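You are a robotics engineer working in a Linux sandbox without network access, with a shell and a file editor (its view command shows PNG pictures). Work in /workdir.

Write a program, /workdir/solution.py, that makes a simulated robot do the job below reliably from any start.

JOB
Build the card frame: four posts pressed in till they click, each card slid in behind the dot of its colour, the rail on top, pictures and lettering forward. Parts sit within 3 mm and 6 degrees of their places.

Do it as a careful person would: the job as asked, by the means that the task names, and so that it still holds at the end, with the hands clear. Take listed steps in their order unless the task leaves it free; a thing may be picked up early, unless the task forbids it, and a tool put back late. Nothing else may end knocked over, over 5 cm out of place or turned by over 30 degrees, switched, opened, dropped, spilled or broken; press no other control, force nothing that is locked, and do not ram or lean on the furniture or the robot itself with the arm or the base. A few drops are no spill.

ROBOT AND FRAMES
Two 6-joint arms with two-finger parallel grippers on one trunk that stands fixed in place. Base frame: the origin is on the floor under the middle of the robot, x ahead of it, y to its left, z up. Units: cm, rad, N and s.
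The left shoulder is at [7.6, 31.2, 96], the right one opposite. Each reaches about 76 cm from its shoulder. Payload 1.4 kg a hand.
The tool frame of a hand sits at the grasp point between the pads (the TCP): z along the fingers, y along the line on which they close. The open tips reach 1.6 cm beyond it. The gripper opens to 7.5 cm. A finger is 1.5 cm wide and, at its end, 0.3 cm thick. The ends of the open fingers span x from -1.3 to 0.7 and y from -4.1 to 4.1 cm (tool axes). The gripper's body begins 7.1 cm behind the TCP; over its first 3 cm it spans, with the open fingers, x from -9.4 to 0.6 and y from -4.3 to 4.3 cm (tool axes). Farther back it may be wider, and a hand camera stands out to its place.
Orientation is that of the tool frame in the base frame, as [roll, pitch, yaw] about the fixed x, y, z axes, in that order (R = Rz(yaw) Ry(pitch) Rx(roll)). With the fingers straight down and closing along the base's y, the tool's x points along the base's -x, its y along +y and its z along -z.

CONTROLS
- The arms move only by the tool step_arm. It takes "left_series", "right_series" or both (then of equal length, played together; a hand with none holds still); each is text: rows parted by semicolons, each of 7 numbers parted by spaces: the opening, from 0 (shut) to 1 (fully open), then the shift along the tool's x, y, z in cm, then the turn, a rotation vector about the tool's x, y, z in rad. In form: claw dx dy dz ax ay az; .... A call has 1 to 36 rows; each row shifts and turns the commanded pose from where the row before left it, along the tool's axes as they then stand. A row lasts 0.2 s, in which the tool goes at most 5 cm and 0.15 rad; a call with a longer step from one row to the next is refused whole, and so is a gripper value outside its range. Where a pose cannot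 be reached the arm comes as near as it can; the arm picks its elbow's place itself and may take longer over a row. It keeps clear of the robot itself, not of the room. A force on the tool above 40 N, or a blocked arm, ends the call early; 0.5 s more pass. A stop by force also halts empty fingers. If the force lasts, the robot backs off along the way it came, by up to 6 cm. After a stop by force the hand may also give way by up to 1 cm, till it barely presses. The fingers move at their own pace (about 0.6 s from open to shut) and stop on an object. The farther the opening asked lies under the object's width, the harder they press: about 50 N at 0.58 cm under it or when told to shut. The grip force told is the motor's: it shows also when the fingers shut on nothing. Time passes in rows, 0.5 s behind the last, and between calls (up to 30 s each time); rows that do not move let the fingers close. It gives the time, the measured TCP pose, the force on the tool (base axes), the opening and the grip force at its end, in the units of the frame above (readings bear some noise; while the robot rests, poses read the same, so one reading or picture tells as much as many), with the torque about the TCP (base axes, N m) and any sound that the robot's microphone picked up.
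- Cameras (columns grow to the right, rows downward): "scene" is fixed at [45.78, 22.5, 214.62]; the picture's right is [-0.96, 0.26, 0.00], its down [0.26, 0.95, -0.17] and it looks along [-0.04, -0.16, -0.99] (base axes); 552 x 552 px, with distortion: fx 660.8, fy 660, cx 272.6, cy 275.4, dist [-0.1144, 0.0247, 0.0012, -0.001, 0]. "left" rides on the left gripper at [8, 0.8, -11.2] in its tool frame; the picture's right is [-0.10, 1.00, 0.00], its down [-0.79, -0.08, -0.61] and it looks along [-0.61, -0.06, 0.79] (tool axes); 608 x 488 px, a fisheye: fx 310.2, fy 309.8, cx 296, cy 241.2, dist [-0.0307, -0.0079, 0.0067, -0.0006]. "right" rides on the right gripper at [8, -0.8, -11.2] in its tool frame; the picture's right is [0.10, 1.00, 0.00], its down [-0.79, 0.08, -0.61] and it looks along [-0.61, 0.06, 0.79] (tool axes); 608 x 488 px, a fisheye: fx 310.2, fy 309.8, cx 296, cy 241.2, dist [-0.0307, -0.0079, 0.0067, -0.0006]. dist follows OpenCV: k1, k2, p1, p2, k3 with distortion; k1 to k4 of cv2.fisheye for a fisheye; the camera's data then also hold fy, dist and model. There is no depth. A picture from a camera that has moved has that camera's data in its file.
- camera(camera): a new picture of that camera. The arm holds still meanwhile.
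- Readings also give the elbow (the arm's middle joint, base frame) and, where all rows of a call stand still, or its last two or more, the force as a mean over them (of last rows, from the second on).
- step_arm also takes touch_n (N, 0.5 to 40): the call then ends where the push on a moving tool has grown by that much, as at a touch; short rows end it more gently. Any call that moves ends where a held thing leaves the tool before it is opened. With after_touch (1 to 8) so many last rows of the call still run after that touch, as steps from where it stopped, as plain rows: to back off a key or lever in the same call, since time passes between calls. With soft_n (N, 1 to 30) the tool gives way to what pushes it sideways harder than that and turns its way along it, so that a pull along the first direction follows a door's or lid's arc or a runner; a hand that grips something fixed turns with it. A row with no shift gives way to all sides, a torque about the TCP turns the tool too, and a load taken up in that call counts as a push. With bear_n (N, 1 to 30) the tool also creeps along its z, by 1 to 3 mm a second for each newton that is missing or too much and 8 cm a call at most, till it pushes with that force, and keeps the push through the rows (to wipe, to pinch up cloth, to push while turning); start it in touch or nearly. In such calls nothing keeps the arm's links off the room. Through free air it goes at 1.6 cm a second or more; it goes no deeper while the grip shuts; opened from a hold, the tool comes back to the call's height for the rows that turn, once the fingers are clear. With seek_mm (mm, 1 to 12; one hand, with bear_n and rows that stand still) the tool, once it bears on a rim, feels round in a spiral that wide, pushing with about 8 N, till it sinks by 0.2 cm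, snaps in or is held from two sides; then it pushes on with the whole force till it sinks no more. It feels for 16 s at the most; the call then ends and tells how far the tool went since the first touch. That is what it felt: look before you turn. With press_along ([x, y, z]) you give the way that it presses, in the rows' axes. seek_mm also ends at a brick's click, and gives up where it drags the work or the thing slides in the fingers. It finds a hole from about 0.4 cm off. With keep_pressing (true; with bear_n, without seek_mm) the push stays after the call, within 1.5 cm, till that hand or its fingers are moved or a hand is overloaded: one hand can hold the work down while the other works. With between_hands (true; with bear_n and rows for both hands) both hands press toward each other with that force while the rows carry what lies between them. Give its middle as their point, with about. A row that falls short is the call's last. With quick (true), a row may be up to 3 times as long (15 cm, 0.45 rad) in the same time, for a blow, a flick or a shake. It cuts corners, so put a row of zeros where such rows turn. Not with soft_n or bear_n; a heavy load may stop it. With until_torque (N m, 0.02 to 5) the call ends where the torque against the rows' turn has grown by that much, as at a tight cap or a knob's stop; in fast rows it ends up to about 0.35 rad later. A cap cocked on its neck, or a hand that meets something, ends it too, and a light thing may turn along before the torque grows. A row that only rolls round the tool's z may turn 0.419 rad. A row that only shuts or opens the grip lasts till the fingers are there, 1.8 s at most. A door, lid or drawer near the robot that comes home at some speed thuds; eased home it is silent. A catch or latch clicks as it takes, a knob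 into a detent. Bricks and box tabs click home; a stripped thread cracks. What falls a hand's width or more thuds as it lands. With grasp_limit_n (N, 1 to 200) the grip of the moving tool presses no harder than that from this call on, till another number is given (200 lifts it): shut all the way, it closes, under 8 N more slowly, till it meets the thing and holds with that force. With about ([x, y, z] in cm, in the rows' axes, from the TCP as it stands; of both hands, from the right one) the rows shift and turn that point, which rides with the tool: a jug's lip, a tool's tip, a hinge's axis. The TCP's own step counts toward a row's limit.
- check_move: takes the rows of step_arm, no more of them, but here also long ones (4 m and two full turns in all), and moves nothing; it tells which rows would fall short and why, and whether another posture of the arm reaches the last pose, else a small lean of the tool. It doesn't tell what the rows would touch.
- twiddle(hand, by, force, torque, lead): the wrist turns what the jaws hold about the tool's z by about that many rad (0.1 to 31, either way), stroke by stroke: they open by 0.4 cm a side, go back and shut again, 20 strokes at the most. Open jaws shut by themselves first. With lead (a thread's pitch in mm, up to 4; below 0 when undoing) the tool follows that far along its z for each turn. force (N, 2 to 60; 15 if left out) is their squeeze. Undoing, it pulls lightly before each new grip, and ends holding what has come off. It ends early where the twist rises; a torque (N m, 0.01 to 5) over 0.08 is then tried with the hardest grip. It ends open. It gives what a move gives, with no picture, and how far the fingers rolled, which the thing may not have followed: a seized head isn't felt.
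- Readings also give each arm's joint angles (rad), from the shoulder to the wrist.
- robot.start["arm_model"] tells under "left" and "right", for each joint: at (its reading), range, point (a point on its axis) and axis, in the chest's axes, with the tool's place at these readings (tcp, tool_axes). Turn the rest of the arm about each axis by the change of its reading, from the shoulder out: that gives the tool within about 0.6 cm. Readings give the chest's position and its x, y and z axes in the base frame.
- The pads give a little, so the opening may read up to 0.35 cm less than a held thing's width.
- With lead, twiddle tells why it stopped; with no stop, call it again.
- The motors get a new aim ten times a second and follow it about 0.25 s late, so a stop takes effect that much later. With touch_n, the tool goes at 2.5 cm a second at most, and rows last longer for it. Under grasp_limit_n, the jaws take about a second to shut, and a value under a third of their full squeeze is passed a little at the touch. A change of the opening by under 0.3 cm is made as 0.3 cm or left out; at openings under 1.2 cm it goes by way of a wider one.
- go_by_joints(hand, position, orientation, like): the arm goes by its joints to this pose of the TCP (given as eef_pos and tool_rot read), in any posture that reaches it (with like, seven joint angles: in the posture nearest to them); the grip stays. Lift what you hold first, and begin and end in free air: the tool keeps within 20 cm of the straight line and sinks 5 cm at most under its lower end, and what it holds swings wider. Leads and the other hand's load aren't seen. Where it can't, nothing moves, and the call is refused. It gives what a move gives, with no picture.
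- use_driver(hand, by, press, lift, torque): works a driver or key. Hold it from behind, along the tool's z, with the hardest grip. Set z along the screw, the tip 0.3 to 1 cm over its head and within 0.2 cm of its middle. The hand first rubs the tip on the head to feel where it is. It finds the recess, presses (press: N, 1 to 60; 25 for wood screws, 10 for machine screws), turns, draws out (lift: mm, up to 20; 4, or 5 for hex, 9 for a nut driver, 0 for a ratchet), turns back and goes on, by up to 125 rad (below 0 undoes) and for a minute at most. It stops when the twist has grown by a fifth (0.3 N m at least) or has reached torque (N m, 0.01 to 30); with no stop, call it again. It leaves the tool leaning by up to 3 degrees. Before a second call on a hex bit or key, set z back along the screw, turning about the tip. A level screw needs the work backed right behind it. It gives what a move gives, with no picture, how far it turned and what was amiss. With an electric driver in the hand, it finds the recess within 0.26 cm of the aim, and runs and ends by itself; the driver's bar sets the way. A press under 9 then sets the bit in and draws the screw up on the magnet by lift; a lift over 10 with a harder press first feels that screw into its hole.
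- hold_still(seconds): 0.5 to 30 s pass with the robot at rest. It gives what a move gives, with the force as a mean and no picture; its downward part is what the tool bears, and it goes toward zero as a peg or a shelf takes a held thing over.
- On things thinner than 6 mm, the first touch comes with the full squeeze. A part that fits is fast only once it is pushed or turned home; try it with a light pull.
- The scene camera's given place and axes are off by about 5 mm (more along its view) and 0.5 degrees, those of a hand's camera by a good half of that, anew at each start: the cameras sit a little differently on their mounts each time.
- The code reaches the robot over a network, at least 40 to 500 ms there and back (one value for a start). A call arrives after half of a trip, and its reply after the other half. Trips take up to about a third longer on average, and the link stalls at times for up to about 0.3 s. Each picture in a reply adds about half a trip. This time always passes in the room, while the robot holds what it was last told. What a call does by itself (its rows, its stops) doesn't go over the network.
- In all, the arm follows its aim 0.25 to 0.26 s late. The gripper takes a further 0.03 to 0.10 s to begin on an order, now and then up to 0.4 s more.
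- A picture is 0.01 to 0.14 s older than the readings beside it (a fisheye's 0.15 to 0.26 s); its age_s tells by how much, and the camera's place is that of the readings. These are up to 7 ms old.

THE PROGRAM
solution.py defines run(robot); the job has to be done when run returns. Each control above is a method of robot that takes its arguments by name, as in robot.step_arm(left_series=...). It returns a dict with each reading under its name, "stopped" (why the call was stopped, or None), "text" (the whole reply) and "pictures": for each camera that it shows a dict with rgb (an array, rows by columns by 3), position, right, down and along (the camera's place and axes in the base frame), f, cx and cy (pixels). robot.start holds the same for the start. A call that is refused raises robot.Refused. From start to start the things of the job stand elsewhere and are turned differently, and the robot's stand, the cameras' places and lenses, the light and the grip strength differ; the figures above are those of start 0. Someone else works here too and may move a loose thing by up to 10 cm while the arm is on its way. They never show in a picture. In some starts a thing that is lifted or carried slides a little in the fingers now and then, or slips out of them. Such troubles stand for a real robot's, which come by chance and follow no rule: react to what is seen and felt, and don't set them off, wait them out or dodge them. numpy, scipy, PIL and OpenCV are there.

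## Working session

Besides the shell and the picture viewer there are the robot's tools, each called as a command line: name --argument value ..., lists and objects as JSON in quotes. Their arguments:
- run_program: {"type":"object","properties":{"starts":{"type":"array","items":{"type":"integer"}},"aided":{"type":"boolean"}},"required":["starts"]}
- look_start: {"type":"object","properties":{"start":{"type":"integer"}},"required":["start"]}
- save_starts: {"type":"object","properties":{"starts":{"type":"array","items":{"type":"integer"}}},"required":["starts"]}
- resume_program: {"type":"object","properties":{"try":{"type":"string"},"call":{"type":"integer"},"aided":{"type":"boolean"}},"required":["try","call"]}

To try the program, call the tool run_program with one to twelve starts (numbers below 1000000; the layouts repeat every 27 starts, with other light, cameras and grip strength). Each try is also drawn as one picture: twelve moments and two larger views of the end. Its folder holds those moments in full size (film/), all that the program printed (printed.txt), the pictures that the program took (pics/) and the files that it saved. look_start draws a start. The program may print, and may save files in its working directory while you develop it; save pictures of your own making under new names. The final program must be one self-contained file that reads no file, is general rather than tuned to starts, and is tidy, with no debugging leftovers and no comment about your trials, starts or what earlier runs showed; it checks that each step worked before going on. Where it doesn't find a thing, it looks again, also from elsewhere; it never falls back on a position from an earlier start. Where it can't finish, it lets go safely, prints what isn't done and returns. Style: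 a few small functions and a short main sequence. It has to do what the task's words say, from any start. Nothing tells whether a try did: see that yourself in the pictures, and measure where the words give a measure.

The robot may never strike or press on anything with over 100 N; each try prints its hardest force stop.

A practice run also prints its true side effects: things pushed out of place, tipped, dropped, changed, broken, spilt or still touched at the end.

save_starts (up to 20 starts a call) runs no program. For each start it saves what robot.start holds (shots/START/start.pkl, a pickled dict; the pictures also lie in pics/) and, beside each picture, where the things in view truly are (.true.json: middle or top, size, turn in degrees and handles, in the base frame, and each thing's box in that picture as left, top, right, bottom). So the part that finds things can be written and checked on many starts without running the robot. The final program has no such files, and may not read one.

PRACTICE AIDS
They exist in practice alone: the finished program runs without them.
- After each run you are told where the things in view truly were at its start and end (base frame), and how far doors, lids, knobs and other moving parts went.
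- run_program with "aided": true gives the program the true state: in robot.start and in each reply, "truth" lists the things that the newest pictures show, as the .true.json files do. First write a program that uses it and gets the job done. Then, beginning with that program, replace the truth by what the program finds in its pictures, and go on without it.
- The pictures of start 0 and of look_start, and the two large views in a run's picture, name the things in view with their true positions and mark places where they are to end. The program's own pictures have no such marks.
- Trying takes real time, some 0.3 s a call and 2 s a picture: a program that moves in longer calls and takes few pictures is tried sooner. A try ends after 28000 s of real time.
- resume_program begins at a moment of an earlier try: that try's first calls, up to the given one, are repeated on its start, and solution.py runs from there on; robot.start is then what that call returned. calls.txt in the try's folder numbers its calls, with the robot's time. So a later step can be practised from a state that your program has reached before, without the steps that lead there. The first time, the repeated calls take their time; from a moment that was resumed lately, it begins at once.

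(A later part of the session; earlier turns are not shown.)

```bash
cd /workdir && cat job.py
```

```text
from plan import *

# ---------------------------------------------------------------- the bench

LOOKOUTS = np.array([tool((25, 18, 97), -15, 25), tool((25, -18, 97), 15, 25), tool((28, 48, 98), 0, 25),
                     tool((28, -48, 98), 0, 25), tool((32, -14, 99), -15, 45), tool((32, 14, 99), 15, 45)])


class Bench:
    """The two arms, and what is known of the things on the table."""

    def __init__(self, robot):
        self.robot, self.arms = robot, [Arm(robot, side) for side in ("left", "right")]
        above = robot.start["pictures"]["scene"]
        self.camera = Thing("camera", None, camera_pose(above), (0.5, 0.5, 0.8, 0.5, 0.5, 0.5))
        self.white = View(above, self.camera).table_colour()
        self.lay_out()

    def lay_out(self):
        self.base, self.rail = make_base(), make_rail()
        self.post_holder = make_holder("post holder", (5, 7.5, 0.8), POST_SEATS, (1.35, 1.55, 2.2))
        self.card_holder = make_holder("card holder", (5.8, 7.8, 1), CARD_SEATS, (4.3, 1, 2.6))
        self.posts = [make_post(self.post_holder, seat) for seat in POST_SEATS]
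        self.cards = [make_card(self.card_holder, seat) for seat in CARD_SEATS]
        self.things = [self.base, self.rail, self.post_holder, self.card_holder] + self.posts + self.cards
        self.stages, self.newly_found, self.rail_aside = [], set(), False
        self.way = self.watcher = self.holder_home = None
        self.edge = self.back = self.setbacks = 0

    def loose(self):
        return [t for t in self.things if t.parent is None]

    def placed(self):
        return [task.part for stage in self.stages for task in stage if task.part]

    def open_stages(self):
        return [tasks for stage in self.stages if (tasks := [task for task in stage if not task.part])]

    def other(self, arm):
        return self.arms[arm is self.arms[0]]

    def go(self, arm, goal):
        arm.follow(route(arm, goal, self.things, self.edge), 3.5 if arm.load else 4.5)

    def park(self, *arms):
        self.watcher = None
        for arm in arms:
            rest = tool((24, 47 * arm.outward, 102), 0, 10)
            if norm(twist(arm.hand.world, rest)[:3]) > 4:
                self.go(arm, rest)

    def travel(self, arm, goal):
        self.park(self.other(arm))
        self.go(arm, goal)

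    def watch(self, arm):
        """Have the other hand look on from the side while this one works with its load."""
        spot = vantage(self.other(arm), arm, self.things)
        if spot is not None:
            self.go(self.other(arm), spot)
            self.watcher = self.other(arm)

    def look(self, arm, *wanted):
        """Fit the hands, the load, the loose things and the wanted ones to new pictures, which must bear them out."""
        eyes = [arm] + [self.watcher] * bool(self.watcher)
        views, hands = [eye.view() for eye in eyes], [eye.hand for eye in eyes]
        scene = self.things + hands + [finger for eye in eyes for finger in eye.fingers]
        free = [t for t in scene if t in (*hands, arm.load, *self.loose(), *wanted)]
        before = [h.world for h in hands]  # DEV
        for eye, view in zip(eyes, views):
            fit([view], scene, [eye.hand], (16, 8) if eye.sightings else (40, 16, 8), starts=4)
        if arm.load:
            arm.load.slack = in_grip(arm.load, *((0.3, 3) if self.watcher else (0.1, 1)))
        fit(views, scene, free, (8, 4, 3) if self.watcher else (4, 3))
        if arm.load and hold(views, scene, arm.load) < (0.8 if self.watcher else 0.5):
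            arm.load.local = arm.load.local @ pose((one_off(views, scene, arm.load), 0, 0))
            if search_grip(views, scene, arm.load):
                fit(views, scene, free, (4, 3))
        lines = [Outline(view, scene, 3) for view in views]
        for eye, o, b in zip(eyes, lines, before): shot(eye, o, self, b, wanted, arm.load)  # DEV
        for thing in wanted:
            self.confirm(thing, lines)
        for eye, outline in zip(eyes, lines):
            if outline.agreement(*[t for t in self.things if t is not eye.load])[0] > 0.5:
                eye.learn()
        return views[0]

    def confirm(self, thing, lines):
        """The outlines must bear out the thing and what carries it; less so once a survey has borne them out."""
        enough, carrier = 0.42 * 0.7 ** self.setbacks, thing.line()[-1]
        for t, slack, share in ((carrier, (1, 0, 0), 1), (carrier, (0, 1, 1), 1), (thing, (1, 1, 1), 0.7)):
            if support(lines, t, (*slack, 0, 0, 0)) < share * enough:
                raise lost(t)
        views, scene = [o.view for o in lines], lines[0].things
        if self.setbacks < 2 and one_off(views, scene, thing):
            raise lost(thing)
        if reverse(views, scene, thing):
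            raise Setback("the post lies the other way round")

    def lookout(self, spot, *wanted):
        """A view from this spot that stays good when the hand moves on."""
        arm = self.arms[int(spot[1, 3] < 0)]
        self.travel(arm, spot)
        view = self.look(arm, *wanted)
        view.camera, view.screens = Thing("camera", None, arm.camera.world, FIXED), arm.screens()
        return view

    def survey(self):
        """Make sure of every loose thing: from above, and then from the hands for as long as one is missing."""
        def found(thing):
            if thing in self.posts + self.cards:
                return len(views) > 2 and find(views, thing, self.things)
            return find(views[-1:], thing, self.things)

        self.park(*self.arms)
        views = [View(self.robot.camera(camera="scene")["pictures"]["scene"], self.camera, self.white)]
        fit(views, self.things, [self.camera], (10, 4, 3), starts=4)
        missing = [t for t in self.loose() if agreement(views, self.things, t) < 0.75]
        self.newly_found.update(missing)
        for spot in (*LOOKOUTS, None):
            missing = [t for t in missing if not found(t)]
            shot(None, Outline(views[-1], self.things, 3), self, None, (), None)  # DEV
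            if not missing:
                return
            if spot is not None:
                views.append(self.lookout(spot))
        raise Setback("cannot find the " + " or the ".join(t.name for t in missing))


def lose(thing):
    """Take a thing's model off the table, so that it is looked for again: where it was, and elsewhere."""
    if thing.parent is None or thing.parent.name != "hand":
        thing.seats = [(thing.parent, thing.local)]
    thing.parent, thing.local = None, NOWHERE @ thing.world


def lost(thing):
    lose(thing)
    return Setback(f"the {thing.name} is not where it was")


# ---------------------------------------------------------------- what goes where

SPREAD = np.linspace(-1, 1, 7)


class Task:
    """One of these parts has to go to one of these seats (poses in the base's frame); `part` is the one that has."""

    def __init__(self, name, parts, seats, grips):
        self.name, self.parts, self.seats, self.grips, self.part = name, parts, np.array(seats), grips, None


def brightness(samples):
    return np.mean(samples, 0)[1] if len(samples) > 3 else np.nan


def sample_colours(bench):
    """The colours of each dot, and of each card's rim and two faces, from as many lookouts as that takes."""
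    samples = collections.defaultdict(list)
    for spot in LOOKOUTS[[0, 1, 4, 3, 5]]:
        view = bench.lookout(spot)
        for n, card in enumerate(bench.cards):
            dot_grid = BAYS[n] + 0.4 * SPREAD, -2.2 + 0.4 * SPREAD, [DECK]
            samples["dot", n] += colours(view, bench.things, bench.base, *dot_grid)
            samples["rim", n] += colours(view, bench.things, card, 3.2 * SPREAD, 0.1 * SPREAD, [CARD_HEIGHT])
            for side in (-1, 1):
                samples[side, n] += colours(view, bench.things, card, 2.6 * SPREAD, [0.35 * side], 6 + 3.4 * SPREAD)
        log({k: (len(v), np.mean(v, 0).round(2) if v else 0) for k, v in samples.items()})  # DEV
        if all(min(len(samples["dot", n]), len(samples["rim", n]), len(samples[-1, n] + samples[1, n])) > 12
               for n in range(3)):
            return samples
    raise Setback("cannot make out the colours")


def list_tasks(bench):
    """Tell the colours of dots and cards and which way the cards face, and list the tasks, stage by stage."""
    samples = sample_colours(bench)
    for n, card in enumerate(bench.cards):
        side = max((-1, 1), key=lambda s: len(samples[s, n]))
        if (brightness(samples[side, n]) > 0.3) != (side < 0):
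            card.local = card.local @ HALF_TURN
    dots, rims = ([unit(likeness(np.array(samples[kind, n]))[:, RED:BLUE + 1].mean(0)) for n in range(3)]
                  for kind in ("dot", "rim"))
    order = max(itertools.permutations(range(3)), key=lambda p: sum(a @ rims[n] for a, n in zip(dots, p)))
    plan_stages(bench, [bench.cards[n] for n in order], [("red", "green", "blue")[d.argmax()] for d in dots])


def plan_stages(bench, cards, names):
    bench.stages = [
        [Task("a post", bench.posts, pose((x, 0, DECK)) @ [np.eye(4), HALF_TURN], POST_GRIPS) for x in SOCKETS],
        [Task(f"the {name} card", [card], [pose((x, 0, DECK))], CARD_GRIPS) for name, card, x in zip(names, cards, BAYS)],
        [Task("the rail", [bench.rail], [pose((0, 0, DECK + POST_HEIGHT))], RAIL_GRIPS)]]
    xs = np.concatenate([footprint(t)[:, 0] for t in bench.loose()])
    bench.edge, bench.back = xs.min(), xs.max() + 1.5      # the strip of the table that is set apart for the job
    bench.holder_home = bench.card_holder.world


def read_rail(bench, half_turn):
    """See on which side of the rail its lettered plate is; if not on the model's, give that this half turn."""
    rail, heights = bench.rail, 0.85 + 0.3 * SPREAD
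    for spot in LOOKOUTS[np.argsort(abs(LOOKOUTS[:, 1, 3] - rail.world[1, 3]))]:
        view = bench.lookout(spot)
        for side in (-1, 1):
            plate = colours(view, bench.things, rail, 4 * SPREAD, [1.2 * side], heights)
            wood = colours(view, bench.things, rail, (-12, -10, -8, 8, 10, 12), [1.2 * side], heights)
            log("plate", side, len(plate), len(wood), brightness(plate), brightness(wood))  # DEV
            if len(plate) > 25 and len(wood) > 15:
                if (brightness(plate) > 1.3 * brightness(wood)) != (side < 0):
                    rail.local = rail.local @ pose(rail.middle, half_turn) @ pose(-rail.middle)
                return
    raise Setback("cannot see the lettering of the rail")


def take_stock(bench):
    """Find all things, read what has to be read on them, and open the tasks again whose parts have left their seats."""
    bench.survey()
    if bench.rail in bench.newly_found and bench.rail.parent is None:
        read_rail(bench, (180, 0, 0) if bench.stages else (0, 0, 180))
    bench.newly_found.clear()
    if not bench.stages:
        list_tasks(bench)
    for task in itertools.chain(*bench.stages):
        if task.part and task.part.parent is not bench.base:
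            task.part = None


def spare_parts(bench, task):
    return [p for p in task.parts if p not in bench.placed()]


def best_way(bench, task):
    """The way for the part in hand, else for one that has slipped into the task's seat, else the easiest."""
    parts, goals = spare_parts(bench, task), bench.base.world @ task.seats
    if bench.way:
        return onward(bench, bench.way, goals)
    slipped_in = [([part], goal[None]) for part in parts for goal in goals if alike(part.world, goal)]
    return cheapest(bench, task.grips, *(slipped_in + [(parts, goals)])[0])


def toil(bench, thing, moves):
    """What the open tasks would cost, the later stages counting less, if the thing got each of these moves."""
    total = 0
    for n, stage in enumerate(bench.open_stages()):
        for task in stage:
            parts = spare_parts(bench, task)
            before, after = (moves if t is thing else STAY for t in (parts[0].parent, bench.base))
            for seats in [task.seats] + [np.vstack([t.seats for t in stage])] * (thing is parts[0].parent):
                total += least(prices(bench, task.grips, parts, bench.base.world @ seats, before, after)) * (0.4 if n else 1)
    return total


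# ---------------------------------------------------------------- handling


def take_hold(bench, way):
    """Close the fingers on a part where it stands."""
    arm, part = way.arm, way.part
    if way.price > FEASIBLE:
        raise Setback(f"the {part.name} or its place is out of reach")
    arm.opening = way.grips.width + PLAY
    bench.travel(arm, raised(part.world @ way.grasp, way.above + 1))
    bench.look(arm, part)
    arm.align(raised(part.world @ way.grasp, way.above + 0.5), 0.6)
    arm.move(raised(part.world @ way.grasp, 0.7), 1.5, touch_n=15)
    bench.look(arm, part)
    arm.hover(raised(part.world @ way.grasp, 0.4), 0.9)
    arm.hover(part.world @ way.grasp, 0.9)
    arm.align(part.world @ way.grasp, 0.3 + 0.1 * bench.setbacks)
    arm.grip(0)
    log("width", arm.width)  # DEV
    if abs(arm.width + 0.1 - 2 * abs(way.grasp[:3, 1]) @ part.half) > 0.3:
        raise lost(part)


def pick(bench, way):
    """Take a part, and draw it out of its seat unless that is its goal."""
    arm, part = way.arm, way.part
    there, depth = alike(part.world, way.goal), way.grips.rims[0] if part.parent is bench.base else 0
    take_hold(bench, way)
    bench.look(arm)
    off = vector(inverse(part.world @ way.grasp) @ arm.hand.world)
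    log("grasp off", off)  # DEV
    part.seats = [(part.parent, part.local)]
    bench.way, arm.load, arm.clicked, part.parent = way, part, False, arm.hand
    part.local = inverse(way.grasp @ pose(off[:3] * (1, 0, 1), off[3:] * (0, 1, 0)))
    if not there:
        arm.move(raised(arm.hand.world, max(depth + 1, 3)), 1)


def let_go(bench, way):
    bench.way = way.arm.load = None
    way.arm.grip(way.grips.width + PLAY)
    way.arm.move(raised(way.arm.hand.world, way.above))


def settle(bench, arm, thing):
    """See where a thing that was just let go has come to stand."""
    thing.slack = on_table(thing, 0.8, 3)
    bench.look(arm, thing)
    thing.slack = on_table(thing)


def put_down(bench, goal):
    """Set the load on the table. If the goal has it on an edge, it topples and has to be found again."""
    way = bench.way
    arm, part = way.arm, way.part
    bench.travel(arm, raised(goal, 2.5) @ inverse(part.local))
    bench.look(arm)
    arm.hover(raised(goal, 1.2) @ inverse(part.local), 1)
    arm.hover(raised(goal, 0.6) @ inverse(part.local), 0.7)
    if abs(goal[2, :3]).max() < 0.95:
        arm.sink(1.0)
        lose(part)
        bench.way = arm.load = None
        arm.grip(arm.width + 1.2)
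        arm.move(pose((0, 0, 0.4) - 4 * unit(arm.hand.world[:3, 2] * (1, 1, 0))) @ arm.hand.world, 0.7)
        raise Setback(f"the {part.name} had to be rolled over")
    arm.sink(1.4)
    log("down", vector(part.world), arm.force)  # DEV
    part.parent, part.local = None, resting(part, part.world)
< truncated lines 322-350 >
... np.sqrt(max(attempt - 1, 0)) * np.array([np.cos(2.4 * attempt), np.sin(2.4 * attempt)])
        aside = target - drift
        for _ in range(3):
            arm.hover(goal(*aside, rims[0] + 0.45), 0.6)
            log("hover", aside, feet().ravel())  # DEV
            if norm(feet()[:, :2] - aside).max() < 0.12:
                break
        for rim in rims:
            arm.sink(feet()[:, 2].max() - rim + 0.7)
            log("sunk", feet().ravel(), arm.force)  # DEV
            if feet()[:, 2].max() > rim - 0.25:
                break
        bench.look(arm, carrier)
        log("seen", feet().ravel(), vector(inverse(part.local)))  # DEV
        if entered():
            return
        drift += 0.6 * np.clip(feet()[:, :2].mean(0) - target, -0.2, 0.2)
        arm.move(raised(arm.hand.world, rims[0] + 0.4 - feet()[:, 2].min()), 1)
    raise Setback(f"the {part.name} does not go in")


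def push_home(arm, goal, grips):
    """Lower the load to its goal and press it down, harder and harder till it clicks."""
    try:
        arm.move(goal @ inverse(arm.load.local), 1.5, touch_n=18)
        q = arm.aim(goal @ inverse(arm.load.local))
        for force in grips.forces:
            arm.press(q, force)
            log("press", force, twist(goal, arm.load.world), arm.force)  # DEV
            if arm.clicked:
                break
        arm.press(q, 0)
    except Setback:
        if not grips.clicks:    # a post may be wedged by now: it has to stay where it is
            raise


def insert(bench, carrier, seat, grips):
    """Put the load in a seat of the carrier; the fingers stay on it."""
    arm, part = bench.way.arm, bench.way.part
    part.seats = part.seats[:1] + [(carrier, seat)]
    thread(bench, arm, carrier, seat, grips.rims)
    push_home(arm, carrier.world @ seat, grips)
    if grips.clicks and not arm.clicked:      # before it is let go, see that it stands in the socket at least
        bench.look(arm)
        thread(bench, arm, carrier, seat, grips.rims)
    part.parent, part.local, part.slack = carrier, seat, SEATED


def put_back(bench):
    """Return the load to where it was taken from."""
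    way = bench.way
    carrier, seat = way.part.seats[0]
    if carrier is None or carrier.world[2, 3] > NOWHERE[2, 3]:
        return put_down(bench, lowered(way.part, carrier.world @ seat if carrier else seat))
    rims = way.grips.rims if carrier is bench.base else [carrier.high[2] - seat[2, 3] - way.part.low[2]]
    insert(bench, carrier, seat, way.grips._replace(rims=rims, forces=(3,), clicks=False))
    let_go(bench, way)


# ---------------------------------------------------------------- making room


def drag(bench, thing, move, handles, grips):
    """Slide a thing over the table by a part that stands in it."""
    way = min((cheapest(bench, grips, [h], [move @ h.world]) for h in handles), key=lambda w: w.price)
    arm, goal = way.arm, move @ thing.world
    log("DRAG", thing.name, vector(thing.world), vector(goal), way.price, arm.side, vector(way.grasp))  # DEV
    take_hold(bench, way)
    grasp = inverse(thing.world) @ arm.hand.world
    arm.move(goal @ grasp, 0.8, lift=4.5 if thing is bench.base else 0)
    for _ in range(3):
        log("lag", arm.order - arm.q, arm.force, twist(goal @ grasp, arm.hand.world))  # DEV
        rest = twist(arm.hand.world, goal @ grasp) * (1, 1, 0, 0, 0, 1)
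        arm.drive([arm.order + arm.aim(twisted(arm.hand.world, rest)) - arm.q], 0.5)
    log("lag", arm.order - arm.q, arm.force, twist(goal @ grasp, arm.hand.world))  # DEV
    thing.world = resting(thing, arm.hand.world @ inverse(grasp))
    arm.drive([arm.aim(thing.world @ grasp) + arm.sag], 0.5)
    thing.world = resting(thing, arm.hand.world @ inverse(grasp))
    log("dragged", vector(thing.world))  # DEV
    let_go(bench, way)
    settle(bench, arm, thing)
    log("stands", vector(thing.world))  # DEV


def parking(bench, part, ys, turns):
    """Shifts that take a part to bare table, at one of these places along the table's edge."""
    bare = part.distance(np.dstack([GRID, np.full(GRID.shape[:2], TABLE)])) < 4
    for spot in LOOKOUTS[:4]:
        if ys[0] < spot[1, 3] < ys[-1]:
            bare |= bare_table(bench.lookout(spot))
    steps = product(bench.edge + np.arange(1, 16, 1.5), ys, turns) - (*moved(part.world, part.middle)[:2], 0)
    moves = sliding(part, steps)
    points = moved(moves, footprint(part))
    cells = np.clip((points[..., :2] - GRID[0, 0]) / CELL, 0, np.array(bare.shape) - 1).astype(int)
    free = bare[cells[..., 0], cells[..., 1]] & (bench.edge < points[..., 0]) & (points[..., 0] < bench.back)
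    moves = moves[free.all(1) & (gaps(part, moves, [t for t in bench.loose() if t is not part]) > 2.5)]
    if not len(moves):
        raise Setback(f"there is no room to set the {part.name} aside")
    return moves


def set_aside(bench, part, grips, goals, later):
    """Lay a part down at that one of the goals which costs least, now and later."""
    now = least(prices(bench, grips, [part], [np.eye(4)], after=goals, roughly=True))
    ways = [(cheapest(bench, grips, [part], [goals[n]]), later[n]) for n in np.argsort(now + later)[:30]]
    way, then = min(ways, key=lambda pair: pair[0].price + pair[1])
    log("ASIDE", part.name, len(goals), vector(way.goal), way.price, then, way.arm.side, vector(way.grasp))  # DEV
    pick(bench, way)
    put_down(bench, way.goal)


def set_rail_aside(bench, frame):
    """Lay the rail where it can be brought onto a frame at `frame` from; if it is not upright, tipped that way."""
    rail, flat = bench.rail, resting(bench.rail, bench.rail.world)
    moves = parking(bench, rail, np.arange(20, 70, 2.5), range(0, 360, 10))
    up = np.round(flat[2, :3])
    roll = np.degrees(np.arctan2(up[1], up[2]))
    top = pose(rail.middle + up * (abs(up) @ rail.half), (-roll, 0, 0)) @ pose((0, 0, -rail.high[2]))
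    tip = np.sign(roll) * (52 if up[1] else 70)
    tipped, upright = lowered(rail, flat @ pose(turn=[(-tip, 0, 0), (-roll, 0, 0)]))
    later = least(prices(bench, RAIL_GRIPS, [rail], frame @ bench.stages[-1][0].seats,
                         moves @ upright @ inverse(rail.world), roughly=True)) + 0.2 * moves[:, 1] @ flat[:, 3]
    for back in (10, 16, 22) if tip else ():      # the hand that tips it needs room to draw back
        behind = moves @ pose(back * unit((tipped @ top)[:3, 2] * (1, 1, 0)))
        later += 4 * np.maximum(3 - gaps(rail, behind, [t for t in bench.things if t is not rail]), 0)
    set_aside(bench, rail, RAIL_GRIPS._replace(poses=top @ RAIL_GRIPS.poses), moves @ raised(tipped, 0.7 * bool(tip)), later)


def stand_up(bench, post):
    """Stand a fallen post in a free socket; if no grip does well for that, lay it down more handily first."""
    sockets = [(bench.post_holder, seat) for seat in POST_SEATS] + [(bench.base, (x, 0, DECK)) for x in SOCKETS]
    sockets = [(carrier, pose(seat, (0, 0, turn))) for carrier, seat in sockets for turn in (0, 180)
               if all(norm(p.world[:3, 3] - moved(carrier.world, seat)) > 1 for p in bench.posts)]
    goals = np.array([carrier.world @ seat for carrier, seat in sockets])
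    if cheapest(bench, FALLEN_GRIPS, [post], goals).price > 70:
        spots = parking(bench, post, range(-55, 66, 5), range(0, 360, 20)) @ resting(post, post.world)
        later = least(prices(bench, FALLEN_GRIPS, [post], goals, spots @ inverse(post.world), roughly=True))
        set_aside(bench, post, FALLEN_GRIPS, spots, later)
    way = cheapest(bench, FALLEN_GRIPS, [post], goals)
    log("STAND", vector(post.world), vector(way.goal), way.price, way.arm.side, vector(way.grasp))  # DEV
    pick(bench, way)
    insert(bench, *sockets[norm(goals - way.goal).sum(1).argmin()], FALLEN_GRIPS)
    let_go(bench, way)


def shift(bench, thing, steps, handles, grips, worth):
    """Slide a thing by the one of these steps that eases the open tasks most, if that is worth it."""
    others, steps = [t for t in bench.loose() if t is not thing], np.vstack([(0, 0, 0), steps])
    fixed = [t for t in others if not (thing is bench.base and t is bench.rail and not bench.rail_aside)]
    steps = steps[passable(thing, steps, fixed, bench.edge - 2.5)]
    moves = sliding(thing, steps)
    handling = np.min([least(prices(bench, grips, [h], [h.world], after=moves)) + 3 * norm(h.local[:2, 3]) for h in handles], 0)
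    price = toil(bench, thing, moves) + (worth + 0.3 * handling + 0.5 * norm(steps * (1, 1, 0.2))) * steps.any(1)
    free = np.where(passable(thing, steps, others, bench.edge - 2.5), price, np.inf)
    log("shift", thing.name, price[0], price.min(), steps[price.argmin()], free.min(), steps[free.argmin()])  # DEV
    if free.min() > price.min() + 30:
        set_rail_aside(bench, moves[price.argmin()] @ thing.world)
        bench.rail_aside = True
        return shift(bench, thing, steps[1:], handles, grips, worth)
    if free.argmin():
        drag(bench, thing, moves[free.argmin()], handles, grips)


def relay(bench, stage):
    """If neither arm does well with both a card and its bay, have one stand it in a free bay for the other."""
    for task, other in itertools.permutations(stage, 2):
        card, stop = task.parts[0], bench.base.world @ other.seats
        way = cheapest(bench, CARD_GRIPS, [card], stop)
        stood = make_card(bench.base, other.seats[0, :3, 3])
        rest = prices(bench, CARD_GRIPS, [stood], bench.base.world @ task.seats).min()
        if max(way.price, rest) + 30 < best_way(bench, task).price:
            log("RELAY", way.price, rest)  # DEV
            pick(bench, way)
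            insert(bench, bench.base, other.seats[0], CARD_GRIPS)
            return let_go(bench, way)


def nudges(bench):
    """Steps of the card holder after which it still counts as in its place."""
    steps = product(np.arange(-4.2, 0.1, 0.7), range(-3, 4), range(-24, 25, 6))
    away = np.array([twist(bench.holder_home, m) for m in sliding(bench.card_holder, steps) @ bench.card_holder.world])
    return steps[(norm(away[:, :2]) < 4.25) & (abs(away[:, 5]) < 25)]


def bring_in_reach(bench, stage):
    """Draw the base, and if need be the card holder a little, to where the arms can do the tasks."""
    def hardest():
        return max(best_way(bench, task).price for task in stage)

    handles = [p for p in bench.posts if p in bench.placed()]
    if handles and hardest() > 15:
        steps = product(np.arange(-18, 1, 1.5), np.arange(-9, 10, 1.5), range(-24, 25, 8))
        shift(bench, bench.base, steps, handles, HANDLE_GRIPS, 10)
    if all(task.parts[0].parent is bench.card_holder for task in stage):
        if hardest() > 25:
            shift(bench, bench.card_holder, nudges(bench), [task.parts[0] for task in stage], CARD_GRIPS, 25)
        relay(bench, stage)


# ---------------------------------------------------------------- the job


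def check_seat(bench, arm, part):
    """See that the part that was just let go sits all the way down."""
    seat, part.slack = part.local, (0.05, 0.05, 0.3, 0.5, 0.5, 0.5)
    bench.look(arm, part)
    log("placed", vector(inverse(seat) @ part.local))  # DEV
    if abs(moved(inverse(seat) @ part.local, part.skin()) - part.skin())[:, 2].max() > 0.3:
        raise Setback(f"the {part.name} does not sit right")
    part.local, part.slack = seat, SEATED


def rank(bench, way):
    """First what is in the frame already, then what is easy; the first post near the middle, as the base's handle."""
    off_middle = norm(twist(bench.base.world, way.goal)[:2]) * (not bench.placed())
    return not alike(way.part.world, way.goal), way.part.parent is not bench.base, way.price + 4 * off_middle


def tidy_up(bench):
    """Set upright what has fallen over."""
    if bench.rail.parent is None and not (bench.rail.world[2, 2] > 0.7 and lies_flat(bench.rail)):
        set_rail_aside(bench, bench.base.world)
    for post in bench.posts:
        if post.parent is None:
            stand_up(bench, post)


def fit_next(bench, stage):
    """Put the next part of this stage in its place."""
    keep(bench)  # DEV
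    if bench.way:
        tasks = [t for t in stage if bench.way.part in t.parts and best_way(bench, t).price < FEASIBLE]
        if not tasks or bench.setbacks > 2:
            return put_back(bench)
        stage = tasks
    else:
        tidy_up(bench)
        bring_in_reach(bench, stage)
    keep(bench)  # DEV
    way, task = min(((best_way(bench, task), task) for task in stage), key=lambda pair: rank(bench, pair[0]))
    seat = inverse(bench.base.world) @ way.goal
    log("TASK", task.name, round(seat[0, 3], 1), way.arm.side, way.price, vector(way.grasp), "t", way.arm.time)  # DEV
    if not bench.way:
        pick(bench, way)
    insert(bench, bench.base, seat, task.grips)
    let_go(bench, way)
    if not task.grips.clicks:
        check_seat(bench, way.arm, way.part)
    elif not way.arm.clicked:
        raise Setback("the post has not clicked")
    task.part, bench.setbacks = way.part, 0


def withdraw(bench):
    """After a setback: note what the hands still hold, and lift them clear."""
    for arm in bench.arms:
        if arm.slipped():
            log("DROP", arm.load.name, arm.side, vector(arm.hand.world), arm.time)  # DEV
            lose(arm.load)
            bench.way = arm.load = None
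        if not arm.load and arm.opening < 2:
            arm.grip(arm.width + PLAY)
        ups = raised(arm.hand.world, np.arange(16.0))
        free = clearance(ups, outline_of(arm), [t for t in bench.things if t is not arm.load]) > 1.5
        height = (free | (arm.room(raised(ups, 1)) < 2)).argmax()
        arm.move(ups[max(height, 4 * (not arm.load and arm.hand.world[2, 3] < TABLE + 15))], 1.5)


def build(bench):
    """Carry on with the job from whatever state things are in, look the frame over, and take the hands away."""
    withdraw(bench)
    take_stock(bench)
    while bench.open_stages():
        fit_next(bench, bench.open_stages()[0])
    for spot in LOOKOUTS[:2]:
        bench.lookout(spot, *bench.placed())
    bench.park(*bench.arms)


def give_up(bench):
    """Put down what is held, take the hands away, and tell what is not done."""
    for step in (withdraw, lambda b: b.way and put_back(b), lambda b: b.way and let_go(b, b.way), withdraw, lambda b: b.park(*b.arms)):
        try:
            step(bench)
        except Setback as trouble:
            print("While leaving:", trouble)
    left = [task.name for stage in bench.open_stages() for task in stage]
    print("Not done:", ", ".join(left) or ("the last look at the frame" if bench.stages else "the whole frame"))


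def run(robot):
    bench = Bench(robot)
    for _ in range(25):
        try:
            return build(bench)
        except Setback as trouble:
            print("Setback:", trouble)
            log("SETBACK", trouble)  # DEV
            keep(bench)  # DEV
            if STOP and STOP in str(trouble): return  # DEV
            bench.setbacks += 1
            if bench.setbacks > 7:
                break
    give_up(bench)
```

```bash
cd /workdir && cat hook.py sm.py ld.py st.py mo.py ed.py; ls runs | tail -30; ls runs/038_start41 runs/038_start80
```

```text
N_SHOT = [0]
def shot(arm, o, bench, before, wanted, load):
    import pickle
    N_SHOT[0] += 1
    view, k = o.view, 2
    im = cv2.resize(np.ascontiguousarray(np.asarray(view.data['rgb'])[:, :, :3]), None, fx=k, fy=k, interpolation=cv2.INTER_CUBIC)
    if len(o.point):
        j = (o.weight * np.exp(-o.offset ** 2 / 8)).argmax(1); n = np.arange(len(j))
        for p, d, w in zip((view.pixels(o.point) + .5) * k - .5, o.offset[n, j], o.weight[n, j]):
            cv2.circle(im, (int(p[0] * 16), int(p[1] * 16)), 16, (0, 0, 255) if w < .12 else (0, 255, 0) if abs(d) < .8 else (255, 0, 0), -1, shift=4)
    cv2.imwrite('%03d.jpg' % N_SHOT[0], im[:, :, ::-1])
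    pickle.dump(dict(pic=view.data, white=arm.white if arm else bench.white, things=[(t.name, t.world, t.parent.name if t.parent else None) for t in bench.things], cam=view.camera.world,
                     hand=arm and arm.hand.world, q=arm and arm.q, width=arm and arm.width, load=arm and arm.load and bench.things.index(arm.load)), open('%03d.pkl' % N_SHOT[0], 'wb'))
    log('look', N_SHOT[0], arm and arm.side[0], 't%d' % (arm.time if arm else 0), '%.2f %d' % o.agreement(*bench.things),
        *['%s %.2f %d s%.2f' % (t.name, *o.agreement(t), support([o], t, (1, 1, 1, 0, 0, 0))) for t in (*wanted, *([load] if load else []))], *['(%s %.2f %d)' % (t.name, *o.agreement(*family(t, bench.things))) for t in bench.loose() if (lambda a: a[0] < .5 and a[1] > 20)(o.agreement(*family(t, bench.things)))], *(['jump', twist(before, arm.hand.world)] if arm else []))


def peek(arm):
    r = arm.robot.camera(camera=arm.side)
    N_SHOT[0] += 1
    cv2.imwrite('%03d.jpg' % N_SHOT[0], np.asarray(r['pictures'][arm.side]['rgb'])[:, :, 2::-1])
    log('PEEK', N_SHOT[0], arm.width, vector(arm.hand.world), arm.hand.world[2, :3], [(t['centre'], t['yaw'], t['tilt']) for t in r.get('truth', []) if 'rail' in t['name']])


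def keep(bench):
    import pickle
    robot = bench.robot
    for o in (bench, *bench.arms): o.robot = None
    name = 'state_%d.pkl' % max(a.time for a in bench.arms)
    class P(pickle.Pickler):
        def persistent_id(self, o):
            for k, v in CLASSES.items():
                if v is o and (isinstance(v, (Grips, type)) and getattr(v, '__module__', '') == __name__): return k
    P(open(name, 'wb')).dump(bench)
    for o in (bench, *bench.arms): o.robot = robot
    log('KEEP', name)


RESUME = None
STOP = None
CLASSES = dict(globals())
real_run = run


class Spy:
    def __init__(self, robot): self.r, self.n = robot, 0
    def __getattr__(self, k): return getattr(self.r, k)
    def camera(self, camera):
        r = self.r.camera(camera=camera)
        if camera == 'scene':
            self.n += 1
            if self.n > 1 or RESUME: log('TRUTH', [(t['name'].split()[-1][:4], *t['centre'], t['yaw'], t['tilt']) for t in r.get('truth', []) if t['name'].split()[0] in ('frame', 'prize', 'grooved', 'card', 'post') and 'holder' in t['name'] or t['name'] in ('frame base', 'frame rail', 'prize card', 'grooved post')])
        return r


def run(robot):
    return real_run(Spy(robot))


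if RESUME:
    def Bench(robot):
        import pickle
        class U(pickle.Unpickler):
            def persistent_load(self, k): return CLASSES[k]
        bench = U(open(RESUME, 'rb')).load()
        for o in (bench, *bench.arms): o.robot = robot
        return bench
import sys,re,glob,os
for d in sorted(glob.glob('runs/%s_start*'%sys.argv[1]),key=lambda d:int(d.split('start')[1])):
    out=[]; t=0
    for l in (open(d+'/log.txt') if os.path.exists(d+'/log.txt') else ()):
        w=l.split()
        if not w: continue
        if w[0]=='look':
            t=max(t,int(w[3][1:]))
        if w[0]=='TASK': out.append('\n  %s%s %s p%.0f:'%(w[2][0].upper() if w[2]!='rail' else 'RAIL', re.search(r' (-?\d+\.\d) (left|right)',l).group(1), re.search(r'(left|right)',l).group(1)[0], float(re.search(r'(left|right) (\S+)',l).group(2))))
        elif w[0]=='hold' and ('SLID' in l or float(w[1])<.6): out.append('h'+w[1][1:]+('>'+w[2][1:]+'SLID'+re.sub(r'\s+',' ',l[l.index('['):].strip()) if 'SLID' in l else ''))
        elif w[0]=='seen': out.append('.')
        elif w[0]=='press' and int(w[1])>=30: out.append('press'+w[1])
        elif w[0]=='placed':
            v=[float(x) for x in l[l.index('[')+1:l.index(']')].split()]; out.append('z%.2f t%d'%(v[2],t))
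        elif w[0] in('DRAG','ASIDE','RELAY','STAND'): out.append('\n  '+w[0]+(' '+w[1] if w[0] in('DRAG','ASIDE') else ''))
        elif w[0] in('SETBACK','DROP','TRUTH','STRAY','FOUND'): (w[0]!='TRUTH' or 'T' in sys.argv) and out.append('\n  '+re.sub(r'\s+',' ',l.strip())[:600 if w[0]=='TRUTH' else 110])
    s=' '.join(out).replace(' .','.')
    if 'T' not in sys.argv: s=s.replace('\n  ','| ')
    print(d,s)
import pickle,sys
from job import *
import geo
def load(path,WHITE=120):
    d=pickle.load(open(path,'rb'))
    class B: pass
    b=B()
    b.base,b.rail=make_base(),make_rail()
    b.post_holder = make_holder("post holder", (5, 7.5, 0.8), POST_SEATS, (1.35, 1.55, 2.2))
    b.card_holder = make_holder("card holder", (5.8, 7.8, 1), CARD_SEATS, (4.3, 1, 2.6))
    b.posts = [make_post(b.post_holder, seat) for seat in POST_SEATS]
    b.cards = [make_card(b.card_holder, seat) for seat in CARD_SEATS]
    b.things = [b.base, b.rail, b.post_holder, b.card_holder] + b.posts + b.cards
    b.hand=make_hand(); b.fingers=[make_finger(b.hand,s) for s in (-1,1)]
    b.scene=list(b.things)
    if d['hand'] is not None:
        b.hand.world=d['hand']
        for f,s in zip(b.fingers,(-1,1)): f.local=pose((0,s*d['width']/2,0))
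        b.scene+= [b.hand]+b.fingers
    by={t.name:t for t in b.things[:4]}; by['hand']=b.hand; by[None]=None
    for t,(n,w,p) in zip(b.things,d['things']):
        t.parent=by[p]; t.world=w
    b.camera=Thing('camera',b.hand if d['hand'] is not None else None,np.eye(4),(0.3,)*6); b.camera.world=d['cam']
    b.view=View(d['pic'],b.camera,d.get('white',WHITE)); b.d=d
    b.load=b.things[d['load']] if d.get('load') is not None else None
    return b
def draw(b,name,o=None):
    o=o or Outline(b.view,b.scene,3)
    view,k=o.view,2
    im = cv2.resize(np.ascontiguousarray(np.asarray(view.data['rgb'])[:, :, :3]), None, fx=k, fy=k, interpolation=cv2.INTER_CUBIC)
    j = (o.weight * np.exp(-o.offset ** 2 / 8)).argmax(1); n = np.arange(len(j))
    for p, d, w in zip((view.pixels(o.point) + .5) * k - .5, o.offset[n, j], o.weight[n, j]):
        cv2.circle(im, (int(p[0] * 16), int(p[1] * 16)), 16, (0, 0, 255) if w < .12 else (0, 255, 0) if abs(d) < .8 else (255, 0, 0), -1, shift=4)
    cv2.imwrite(name, im[:, :, ::-1])
def pair(d,n):
    a,w=load(d+'/%03d.pkl'%n),load(d+'/%03d.pkl'%(n+1))
    a.scene+=[w.hand]+w.fingers; a.views=[a.view,w.view]; a.watch=w
    return a
def pairs(d):
    L=[l.split() for l in open(d+'/log.txt') if l.startswith('look')]
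    for u,v in zip(L,L[1:]):
        if {u[2],v[2]}=={'l','r'} and u[6]=='base' and v[6]=='base' and int(v[1])==int(u[1])+1 and v[10] in('post','card','rail') and pickle.load(open(d+'/%03d.pkl'%int(u[1]),'rb'))['load'] is not None: yield int(u[1])
import pickle,sys,numpy as np
import solution as S
from solution import *
S.log=print
class U(pickle.Unpickler):
    def persistent_load(self,k): return getattr(S,k)
    def find_class(self,m,n): return getattr(S,n) if hasattr(S,n) and 'numpy' not in m else super().find_class(m,n)
def state(p): return U(open(p,'rb')).load()
import cv2,numpy as np,sys
d=sys.argv[1]; k=float(sys.argv[2]); ns=sys.argv[3:]
ims=[cv2.imread('runs/%s/%03d.jpg'%(d,int(n))) for n in ns]
ims=[cv2.resize(i,(int(i.shape[1]*k*976/i.shape[0]),int(976*k)),interpolation=cv2.INTER_AREA) for i in ims]
w=int(1216*k); ims=[np.pad(i,((0,0),(0,w-i.shape[1]),(0,0))) for i in ims]
c=2 if k>.45 else 3
while len(ims)%c: ims.append(0*ims[0])
cv2.imwrite('v/a.png',np.vstack([np.hstack(ims[i:i+c]) for i in range(0,len(ims),c)]))
def sub(f,a,b,n=1):
    s=open(f).read(); assert s.count(a)==n,(f,a,s.count(a))
    open(f,'w').write(s.replace(a,b))
def between(f,a,b,new):
    s=open(f).read(); i=s.index(a); j=s.index(b,i) if b else len(s)
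    open(f,'w').write(s[:i]+new+s[j:])
031_start20
032_start12
033_start0
033_start1
033_start12
033_start2
033_start20
033_start21
033_start25
033_start4
033_start5
033_start6
033_start8
033_start9
034_start12
035_start12
036_start12
037_start12
038_start30
038_start34
038_start37
038_start38
038_start41
038_start45
038_start50
038_start53
038_start57
038_start68
038_start77
038_start80
runs/038_start41:
001.jpg
001.pkl
002.jpg
002.pkl
003.jpg
003.pkl
004.jpg
004.pkl
005.jpg
005.pkl
006.jpg
006.pkl
007.jpg
007.pkl
008.jpg
008.pkl
009.jpg
009.pkl
010.jpg
010.pkl
011.jpg
011.pkl
012.jpg
012.pkl
013.jpg
013.pkl
014.jpg
014.pkl
015.jpg
015.pkl
016.jpg
016.pkl
017.jpg
017.pkl
018.jpg
018.pkl
019.jpg
019.pkl
020.jpg
020.pkl
021.jpg
021.pkl
022.jpg
022.pkl
023.jpg
023.pkl
024.jpg
024.pkl
025.jpg
025.pkl
026.jpg
026.pkl
027.jpg
027.pkl
028.jpg
028.pkl
029.jpg
029.pkl
030.jpg
030.pkl
031.jpg
031.pkl
032.jpg
032.pkl
033.jpg
033.pkl
034.jpg
034.pkl
035.jpg
035.pkl
036.jpg
036.pkl
037.jpg
037.pkl
038.jpg
038.pkl
039.jpg
039.pkl
040.jpg
040.pkl
041.jpg
041.pkl
042.jpg
042.pkl
043.jpg
043.pkl
044.jpg
044.pkl
045.jpg
045.pkl
046.jpg
046.pkl
047.jpg
047.pkl
048.jpg
048.pkl
049.jpg
049.pkl
050.jpg
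050.pkl
051.jpg
051.pkl
052.jpg
052.pkl
053.jpg
053.pkl
054.jpg
054.pkl
055.jpg
055.pkl
056.jpg
056.pkl
057.jpg
057.pkl
058.jpg
058.pkl
059.jpg
059.pkl
060.jpg
060.pkl
061.jpg
061.pkl
062.jpg
062.pkl
063.jpg
063.pkl
064.jpg
064.pkl
065.jpg
065.pkl
066.jpg
066.pkl
067.jpg
067.pkl
068.jpg
068.pkl
069.jpg
069.pkl
070.jpg
070.pkl
071.jpg
071.pkl
072.jpg
072.pkl
073.jpg
073.pkl
074.jpg
074.pkl
075.jpg
075.pkl
076.jpg
076.pkl
077.jpg
077.pkl
078.jpg
078.pkl
079.jpg
079.pkl
080.jpg
080.pkl
081.jpg
081.pkl
082.jpg
082.pkl
083.jpg
083.pkl
084.jpg
084.pkl
085.jpg
085.pkl
086.jpg
086.pkl
087.jpg
087.pkl
088.jpg
088.pkl
089.jpg
089.pkl
090.jpg
090.pkl
091.jpg
091.pkl
092.jpg
092.pkl
093.jpg
093.pkl
094.jpg
094.pkl
095.jpg
095.pkl
096.jpg
096.pkl
097.jpg
097.pkl
098.jpg
098.pkl
099.jpg
099.pkl
100.jpg
100.pkl
101.jpg
101.pkl
102.jpg
102.pkl
103.jpg
103.pkl
104.jpg
104.pkl
105.jpg
105.pkl
106.jpg
106.pkl
107.jpg
107.pkl
108.jpg
108.pkl
109.jpg
109.pkl
110.jpg
110.pkl
111.jpg
111.pkl
112.jpg
112.pkl
113.jpg
113.pkl
114.jpg
114.pkl
115.jpg
115.pkl
116.jpg
116.pkl
117.jpg
117.pkl
118.jpg
118.pkl
119.jpg
119.pkl
120.jpg
120.pkl
calls.txt
film
film.png
log.txt
pics
printed.txt
solution.py
state_133.pkl
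state_169.pkl
state_18.pkl
state_194.pkl
state_245.pkl
state_253.pkl
state_266.pkl
state_321.pkl
state_387.pkl
state_454.pkl
state_521.pkl
state_585.pkl
state_63.pkl
state_649.pkl

runs/038_start80:
001.jpg
001.pkl
002.jpg
002.pkl
003.jpg
003.pkl
004.jpg
004.pkl
005.jpg
005.pkl
006.jpg
006.pkl
007.jpg
007.pkl
008.jpg
008.pkl
009.jpg
009.pkl
010.jpg
010.pkl
011.jpg
011.pkl
012.jpg
012.pkl
013.jpg
013.pkl
014.jpg
014.pkl
015.jpg
015.pkl
016.jpg
016.pkl
017.jpg
017.pkl
018.jpg
018.pkl
019.jpg
019.pkl
020.jpg
020.pkl
021.jpg
021.pkl
022.jpg
022.pkl
023.jpg
023.pkl
024.jpg
024.pkl
025.jpg
025.pkl
026.jpg
026.pkl
027.jpg
027.pkl
028.jpg
028.pkl
029.jpg
029.pkl
030.jpg
030.pkl
031.jpg
031.pkl
032.jpg
032.pkl
033.jpg
033.pkl
034.jpg
034.pkl
035.jpg
035.pkl
036.jpg
036.pkl
037.jpg
037.pkl
038.jpg
038.pkl
039.jpg
039.pkl
040.jpg
040.pkl
041.jpg
041.pkl
042.jpg
042.pkl
043.jpg
043.pkl
044.jpg
044.pkl
045.jpg
045.pkl
046.jpg
046.pkl
047.jpg
047.pkl
048.jpg
048.pkl
049.jpg
049.pkl
050.jpg
050.pkl
051.jpg
051.pkl
052.jpg
052.pkl
053.jpg
053.pkl
054.jpg
054.pkl
055.jpg
055.pkl
056.jpg
056.pkl
057.jpg
057.pkl
058.jpg
058.pkl
059.jpg
059.pkl
060.jpg
060.pkl
061.jpg
061.pkl
062.jpg
062.pkl
063.jpg
063.pkl
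064.jpg
064.pkl
065.jpg
065.pkl
066.jpg
066.pkl
067.jpg
067.pkl
068.jpg
068.pkl
069.jpg
069.pkl
070.jpg
070.pkl
071.jpg
071.pkl
072.jpg
072.pkl
073.jpg
073.pkl
074.jpg
074.pkl
075.jpg
075.pkl
076.jpg
076.pkl
077.jpg
077.pkl
078.jpg
078.pkl
079.jpg
079.pkl
080.jpg
080.pkl
081.jpg
081.pkl
082.jpg
082.pkl
083.jpg
083.pkl
084.jpg
084.pkl
085.jpg
085.pkl
086.jpg
086.pkl
087.jpg
087.pkl
088.jpg
088.pkl
089.jpg
089.pkl
090.jpg
090.pkl
091.jpg
091.pkl
092.jpg
092.pkl
093.jpg
093.pkl
094.jpg
094.pkl
095.jpg
095.pkl
096.jpg
096.pkl
097.jpg
097.pkl
098.jpg
098.pkl
099.jpg
099.pkl
100.jpg
100.pkl
101.jpg
101.pkl
102.jpg
102.pkl
103.jpg
103.pkl
104.jpg
104.pkl
105.jpg
105.pkl
106.jpg
106.pkl
107.jpg
107.pkl
108.jpg
108.pkl
109.jpg
109.pkl
110.jpg
110.pkl
111.jpg
111.pkl
112.jpg
112.pkl
113.jpg
113.pkl
114.jpg
114.pkl
115.jpg
115.pkl
116.jpg
116.pkl
117.jpg
117.pkl
118.jpg
118.pkl
119.jpg
119.pkl
120.jpg
120.pkl
calls.txt
film
film.png
log.txt
pics
printed.txt
solution.py
state_114.pkl
state_127.pkl
state_177.pkl
state_18.pkl
state_199.pkl
state_238.pkl
state_262.pkl
state_303.pkl
state_351.pkl
state_384.pkl
state_440.pkl
state_491.pkl
state_524.pkl
state_595.pkl
state_681.pkl
state_738.pkl
state_79.pkl
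```

```bash
cd /workdir && sed -n 318,356p job.py; python3 sm.py 038 | grep -E "start(41|80)"; grep -nE "KEEP|SETBACK|DROP|TRUTH" runs/038_start41/log.txt | cut -c1-200 | head -30;  grep -nE "KEEP|SETBACK|DROP" runs/038_start80/log.txt | cut -c1-200
```

```text
        raise Setback(f"the {part.name} had to be rolled over")
    arm.sink(1.4)
    log("down", vector(part.world), arm.force)  # DEV
    part.parent, part.local = None, resting(part, part.world)
    let_go(bench, way)
    settle(bench, arm, part)


def thread(bench, arm, carrier, seat, rims):
    """Bring the load over its seat and lower it, again and again if it meets a rim, till it has entered."""
    part = arm.load

    def goal(x, y, height):
        return carrier.world @ pose((x, y, height)) @ seat @ inverse(part.local)

    def feet():
        """Where the ends of the part's foot are, from where they belong."""
        ends = np.array([(part.low[0] + 0.85, 0, part.low[2]), (part.high[0] - 0.85, 0, part.low[2])])
        return moved(inverse(carrier.world) @ part.world, ends) - moved(seat, ends)

    def entered():
        return -0.4 < feet()[:, 2].max() < rims[-1] - 0.25 and norm(feet()[:, :2]).max() < 0.3

    if entered():
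        return
    bench.travel(arm, goal(0, 0, rims[0] + 2))
    bench.watch(arm)
    bench.look(arm, carrier)
    log("in hand", vector(inverse(part.local)))  # DEV
    arm.hover(goal(0, 0, rims[0] + 0.9), 1)
    middle, drift = 0.04 * arm.outward * carrier.world[1, :2] * (part in bench.cards), np.zeros(2)
    for attempt in range(16):
        target = middle + 0.055 * np.sqrt(max(attempt - 1, 0)) * np.array([np.cos(2.4 * attempt), np.sin(2.4 * attempt)])
        aside = target - drift
        for _ in range(3):
            arm.hover(goal(*aside, rims[0] + 0.45), 0.6)
            log("hover", aside, feet().ravel())  # DEV
            if norm(feet()[:, :2] - aside).max() < 0.12:
                break
runs/038_start41 | P-4.2 l p4:.. | ASIDE rail | DRAG base | P-12.6 l p0:. | DRAG base | P4.2 l p3: h.69>.81SLID[ 0.89 -0.01 1.85 0.03 -0.52 -0.1 ]. press30 press35 | SETBACK the post has not clicked | P4.2 r p0: | SETBACK the post is not where it was | STRAY ends 0.60 0.60 | STRAY ends 0.60 0.60 | STRAY ends 0.60 0.60 | STRAY ends 0.60 0.60 | STRAY ends 0.60 0.60 | SETBACK cannot find the post | STRAY ends 0.60 0.60 | STRAY ends 0.60 0.60 | STRAY ends 0.60 0.60 | STRAY ends 0.60 0.60 | STRAY ends 0.60 0.60 | SETBACK cannot find the post | STRAY ends 0.60 0.60 | STRAY ends 0.60 0.60 | STRAY ends 0.60 0.60 | STRAY ends 0.60 0.60 | STRAY ends 0.60 0.60 | SETBACK cannot find the post | STRAY ends 0.60 0.60 | STRAY ends 0.60 0.60 | STRAY ends 0.60 0.60 | STRAY ends 0.60 0.60 | STRAY ends 0.60 0.60 | SETBACK cannot find the post | STRAY ends 0.60 0.60 | STRAY ends 0.60 0.60 | STRAY ends 0.60 0.60 | STRAY ends 0.60 0.60 | STRAY ends 0.60 0.60 | SETBACK cannot find the post | STRAY ends 0.60 0.60 | STRAY ends 0.60 0.60 | STRAY ends 0.60 0.60 | STRAY ends 0.60 0.60 | STRAY ends 0.60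 0.60 | SETBACK cannot find the post
runs/038_start80 | P-4.2 l p19:.. | ASIDE rail | SETBACK the left arm was stopped (stopped in row 4 (left hand): the held thing left the tool; the commanded po | DROP rail left [ 35.44 -7.37 91.9 121.22 113.52 -20.74] 114.5 | ASIDE rail h.32>.94SLID[-0.62 0.01 0.62 -0.14 6.01 -0.33] | SETBACK the rail had to be rolled over | ASIDE rail | SETBACK the rail had to be rolled over | DRAG base | P-12.6 l p1:. | DRAG base | P4.2 l p8:.. | P12.6 l p21:. | DRAG base | B8.4 r p4:... z0.05 t595 | R0.0 r p4:.... z-0.15 t681 | G-8.4 r p8:. z-0.06 t738 | RAIL0.0 l p10:. z0.03 t795
13:KEEP state_18.pkl
14:KEEP state_18.pkl
40:KEEP state_63.pkl
68:KEEP state_133.pkl
88:KEEP state_169.pkl
103:KEEP state_194.pkl
128:SETBACK the post has not clicked
129:KEEP state_245.pkl
130:TRUTH [('base', 40.8, -2.7, 76.1, -86.0, 0), ('card', 53.3, -27.3, 81.1, -87.0, 0), ('card', 47.2, -25.1, 81.1, -87.0, 0), ('card', 41.3, -27.8, 81.1, -87.0, 0), ('rail', 50.4, 47.9, 75.8, -57.0, 
132:KEEP state_253.pkl
133:KEEP state_253.pkl
140:SETBACK the post is not where it was
141:KEEP state_266.pkl
142:TRUTH [('base', 40.8, -2.7, 76.1, -86.0, 0), ('card', 53.3, -27.3, 81.1, -87.0, 0), ('card', 47.2, -25.1, 81.1, -87.0, 0), ('card', 41.3, -27.8, 81.1, -87.0, 0), ('rail', 50.4, 47.9, 75.8, -57.0, 
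170:SETBACK cannot find the post
171:KEEP state_321.pkl
172:TRUTH [('base', 40.8, -2.7, 76.1, -86.0, 0), ('card', 53.3, -27.3, 81.1, -87.0, 0), ('card', 47.2, -25.1, 81.1, -87.0, 0), ('card', 41.3, -27.8, 81.1, -87.0, 0), ('rail', 50.4, 47.9, 75.8, -57.0, 
199:SETBACK cannot find the post
200:KEEP state_387.pkl
201:TRUTH [('base', 40.8, -2.7, 76.1, -86.0, 0), ('card', 53.3, -27.3, 81.1, -87.0, 0), ('card', 47.2, -25.1, 81.1, -87.0, 0), ('card', 41.3, -27.8, 81.1, -87.0, 0), ('rail', 50.4, 47.9, 75.8, -57.0, 
228:SETBACK cannot find the post
229:KEEP state_454.pkl
230:TRUTH [('base', 40.8, -2.7, 76.1, -86.0, 0), ('card', 53.3, -27.3, 81.1, -87.0, 0), ('card', 47.2, -25.1, 81.1, -87.0, 0), ('card', 41.3, -27.8, 81.1, -87.0, 0), ('rail', 50.4, 47.9, 75.8, -57.0, 
256:SETBACK cannot find the post
257:KEEP state_521.pkl
258:TRUTH [('base', 40.8, -2.7, 76.1, -86.0, 0), ('card', 53.3, -27.3, 81.1, -87.0, 0), ('card', 47.2, -25.1, 81.1, -87.0, 0), ('card', 41.3, -27.8, 81.1, -87.0, 0), ('rail', 50.4, 47.9, 75.8, -57.0, 
286:SETBACK cannot find the post
287:KEEP state_585.pkl
288:TRUTH [('base', 40.8, -2.7, 76.1, -86.0, 0), ('card', 53.3, -27.3, 81.1, -87.0, 0), ('card', 47.2, -25.1, 81.1, -87.0, 0), ('card', 41.3, -27.8, 81.1, -87.0, 0), ('rail', 50.4, 47.9, 75.8, -57.0, 
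314:SETBACK cannot find the post
11:KEEP state_18.pkl
12:KEEP state_18.pkl
39:KEEP state_79.pkl
51:SETBACK the left arm was stopped (stopped in row 4 (left hand): the held thing left the tool; the commanded pose is now the measured one)
52:KEEP state_114.pkl
53:DROP rail left [ 35.44  -7.37  91.9  121.22 113.52 -20.74] 114.5
59:KEEP state_127.pkl
71:SETBACK the rail had to be rolled over
72:KEEP state_177.pkl
85:KEEP state_199.pkl
97:SETBACK the rail had to be rolled over
98:KEEP state_238.pkl
110:KEEP state_262.pkl
127:KEEP state_303.pkl
148:KEEP state_351.pkl
164:KEEP state_384.pkl
189:KEEP state_440.pkl
191:KEEP state_440.pkl
212:KEEP state_491.pkl
227:KEEP state_524.pkl
264:KEEP state_595.pkl
265:KEEP state_595.pkl
313:KEEP state_681.pkl
314:KEEP state_681.pkl
342:KEEP state_738.pkl
343:KEEP state_738.pkl
```

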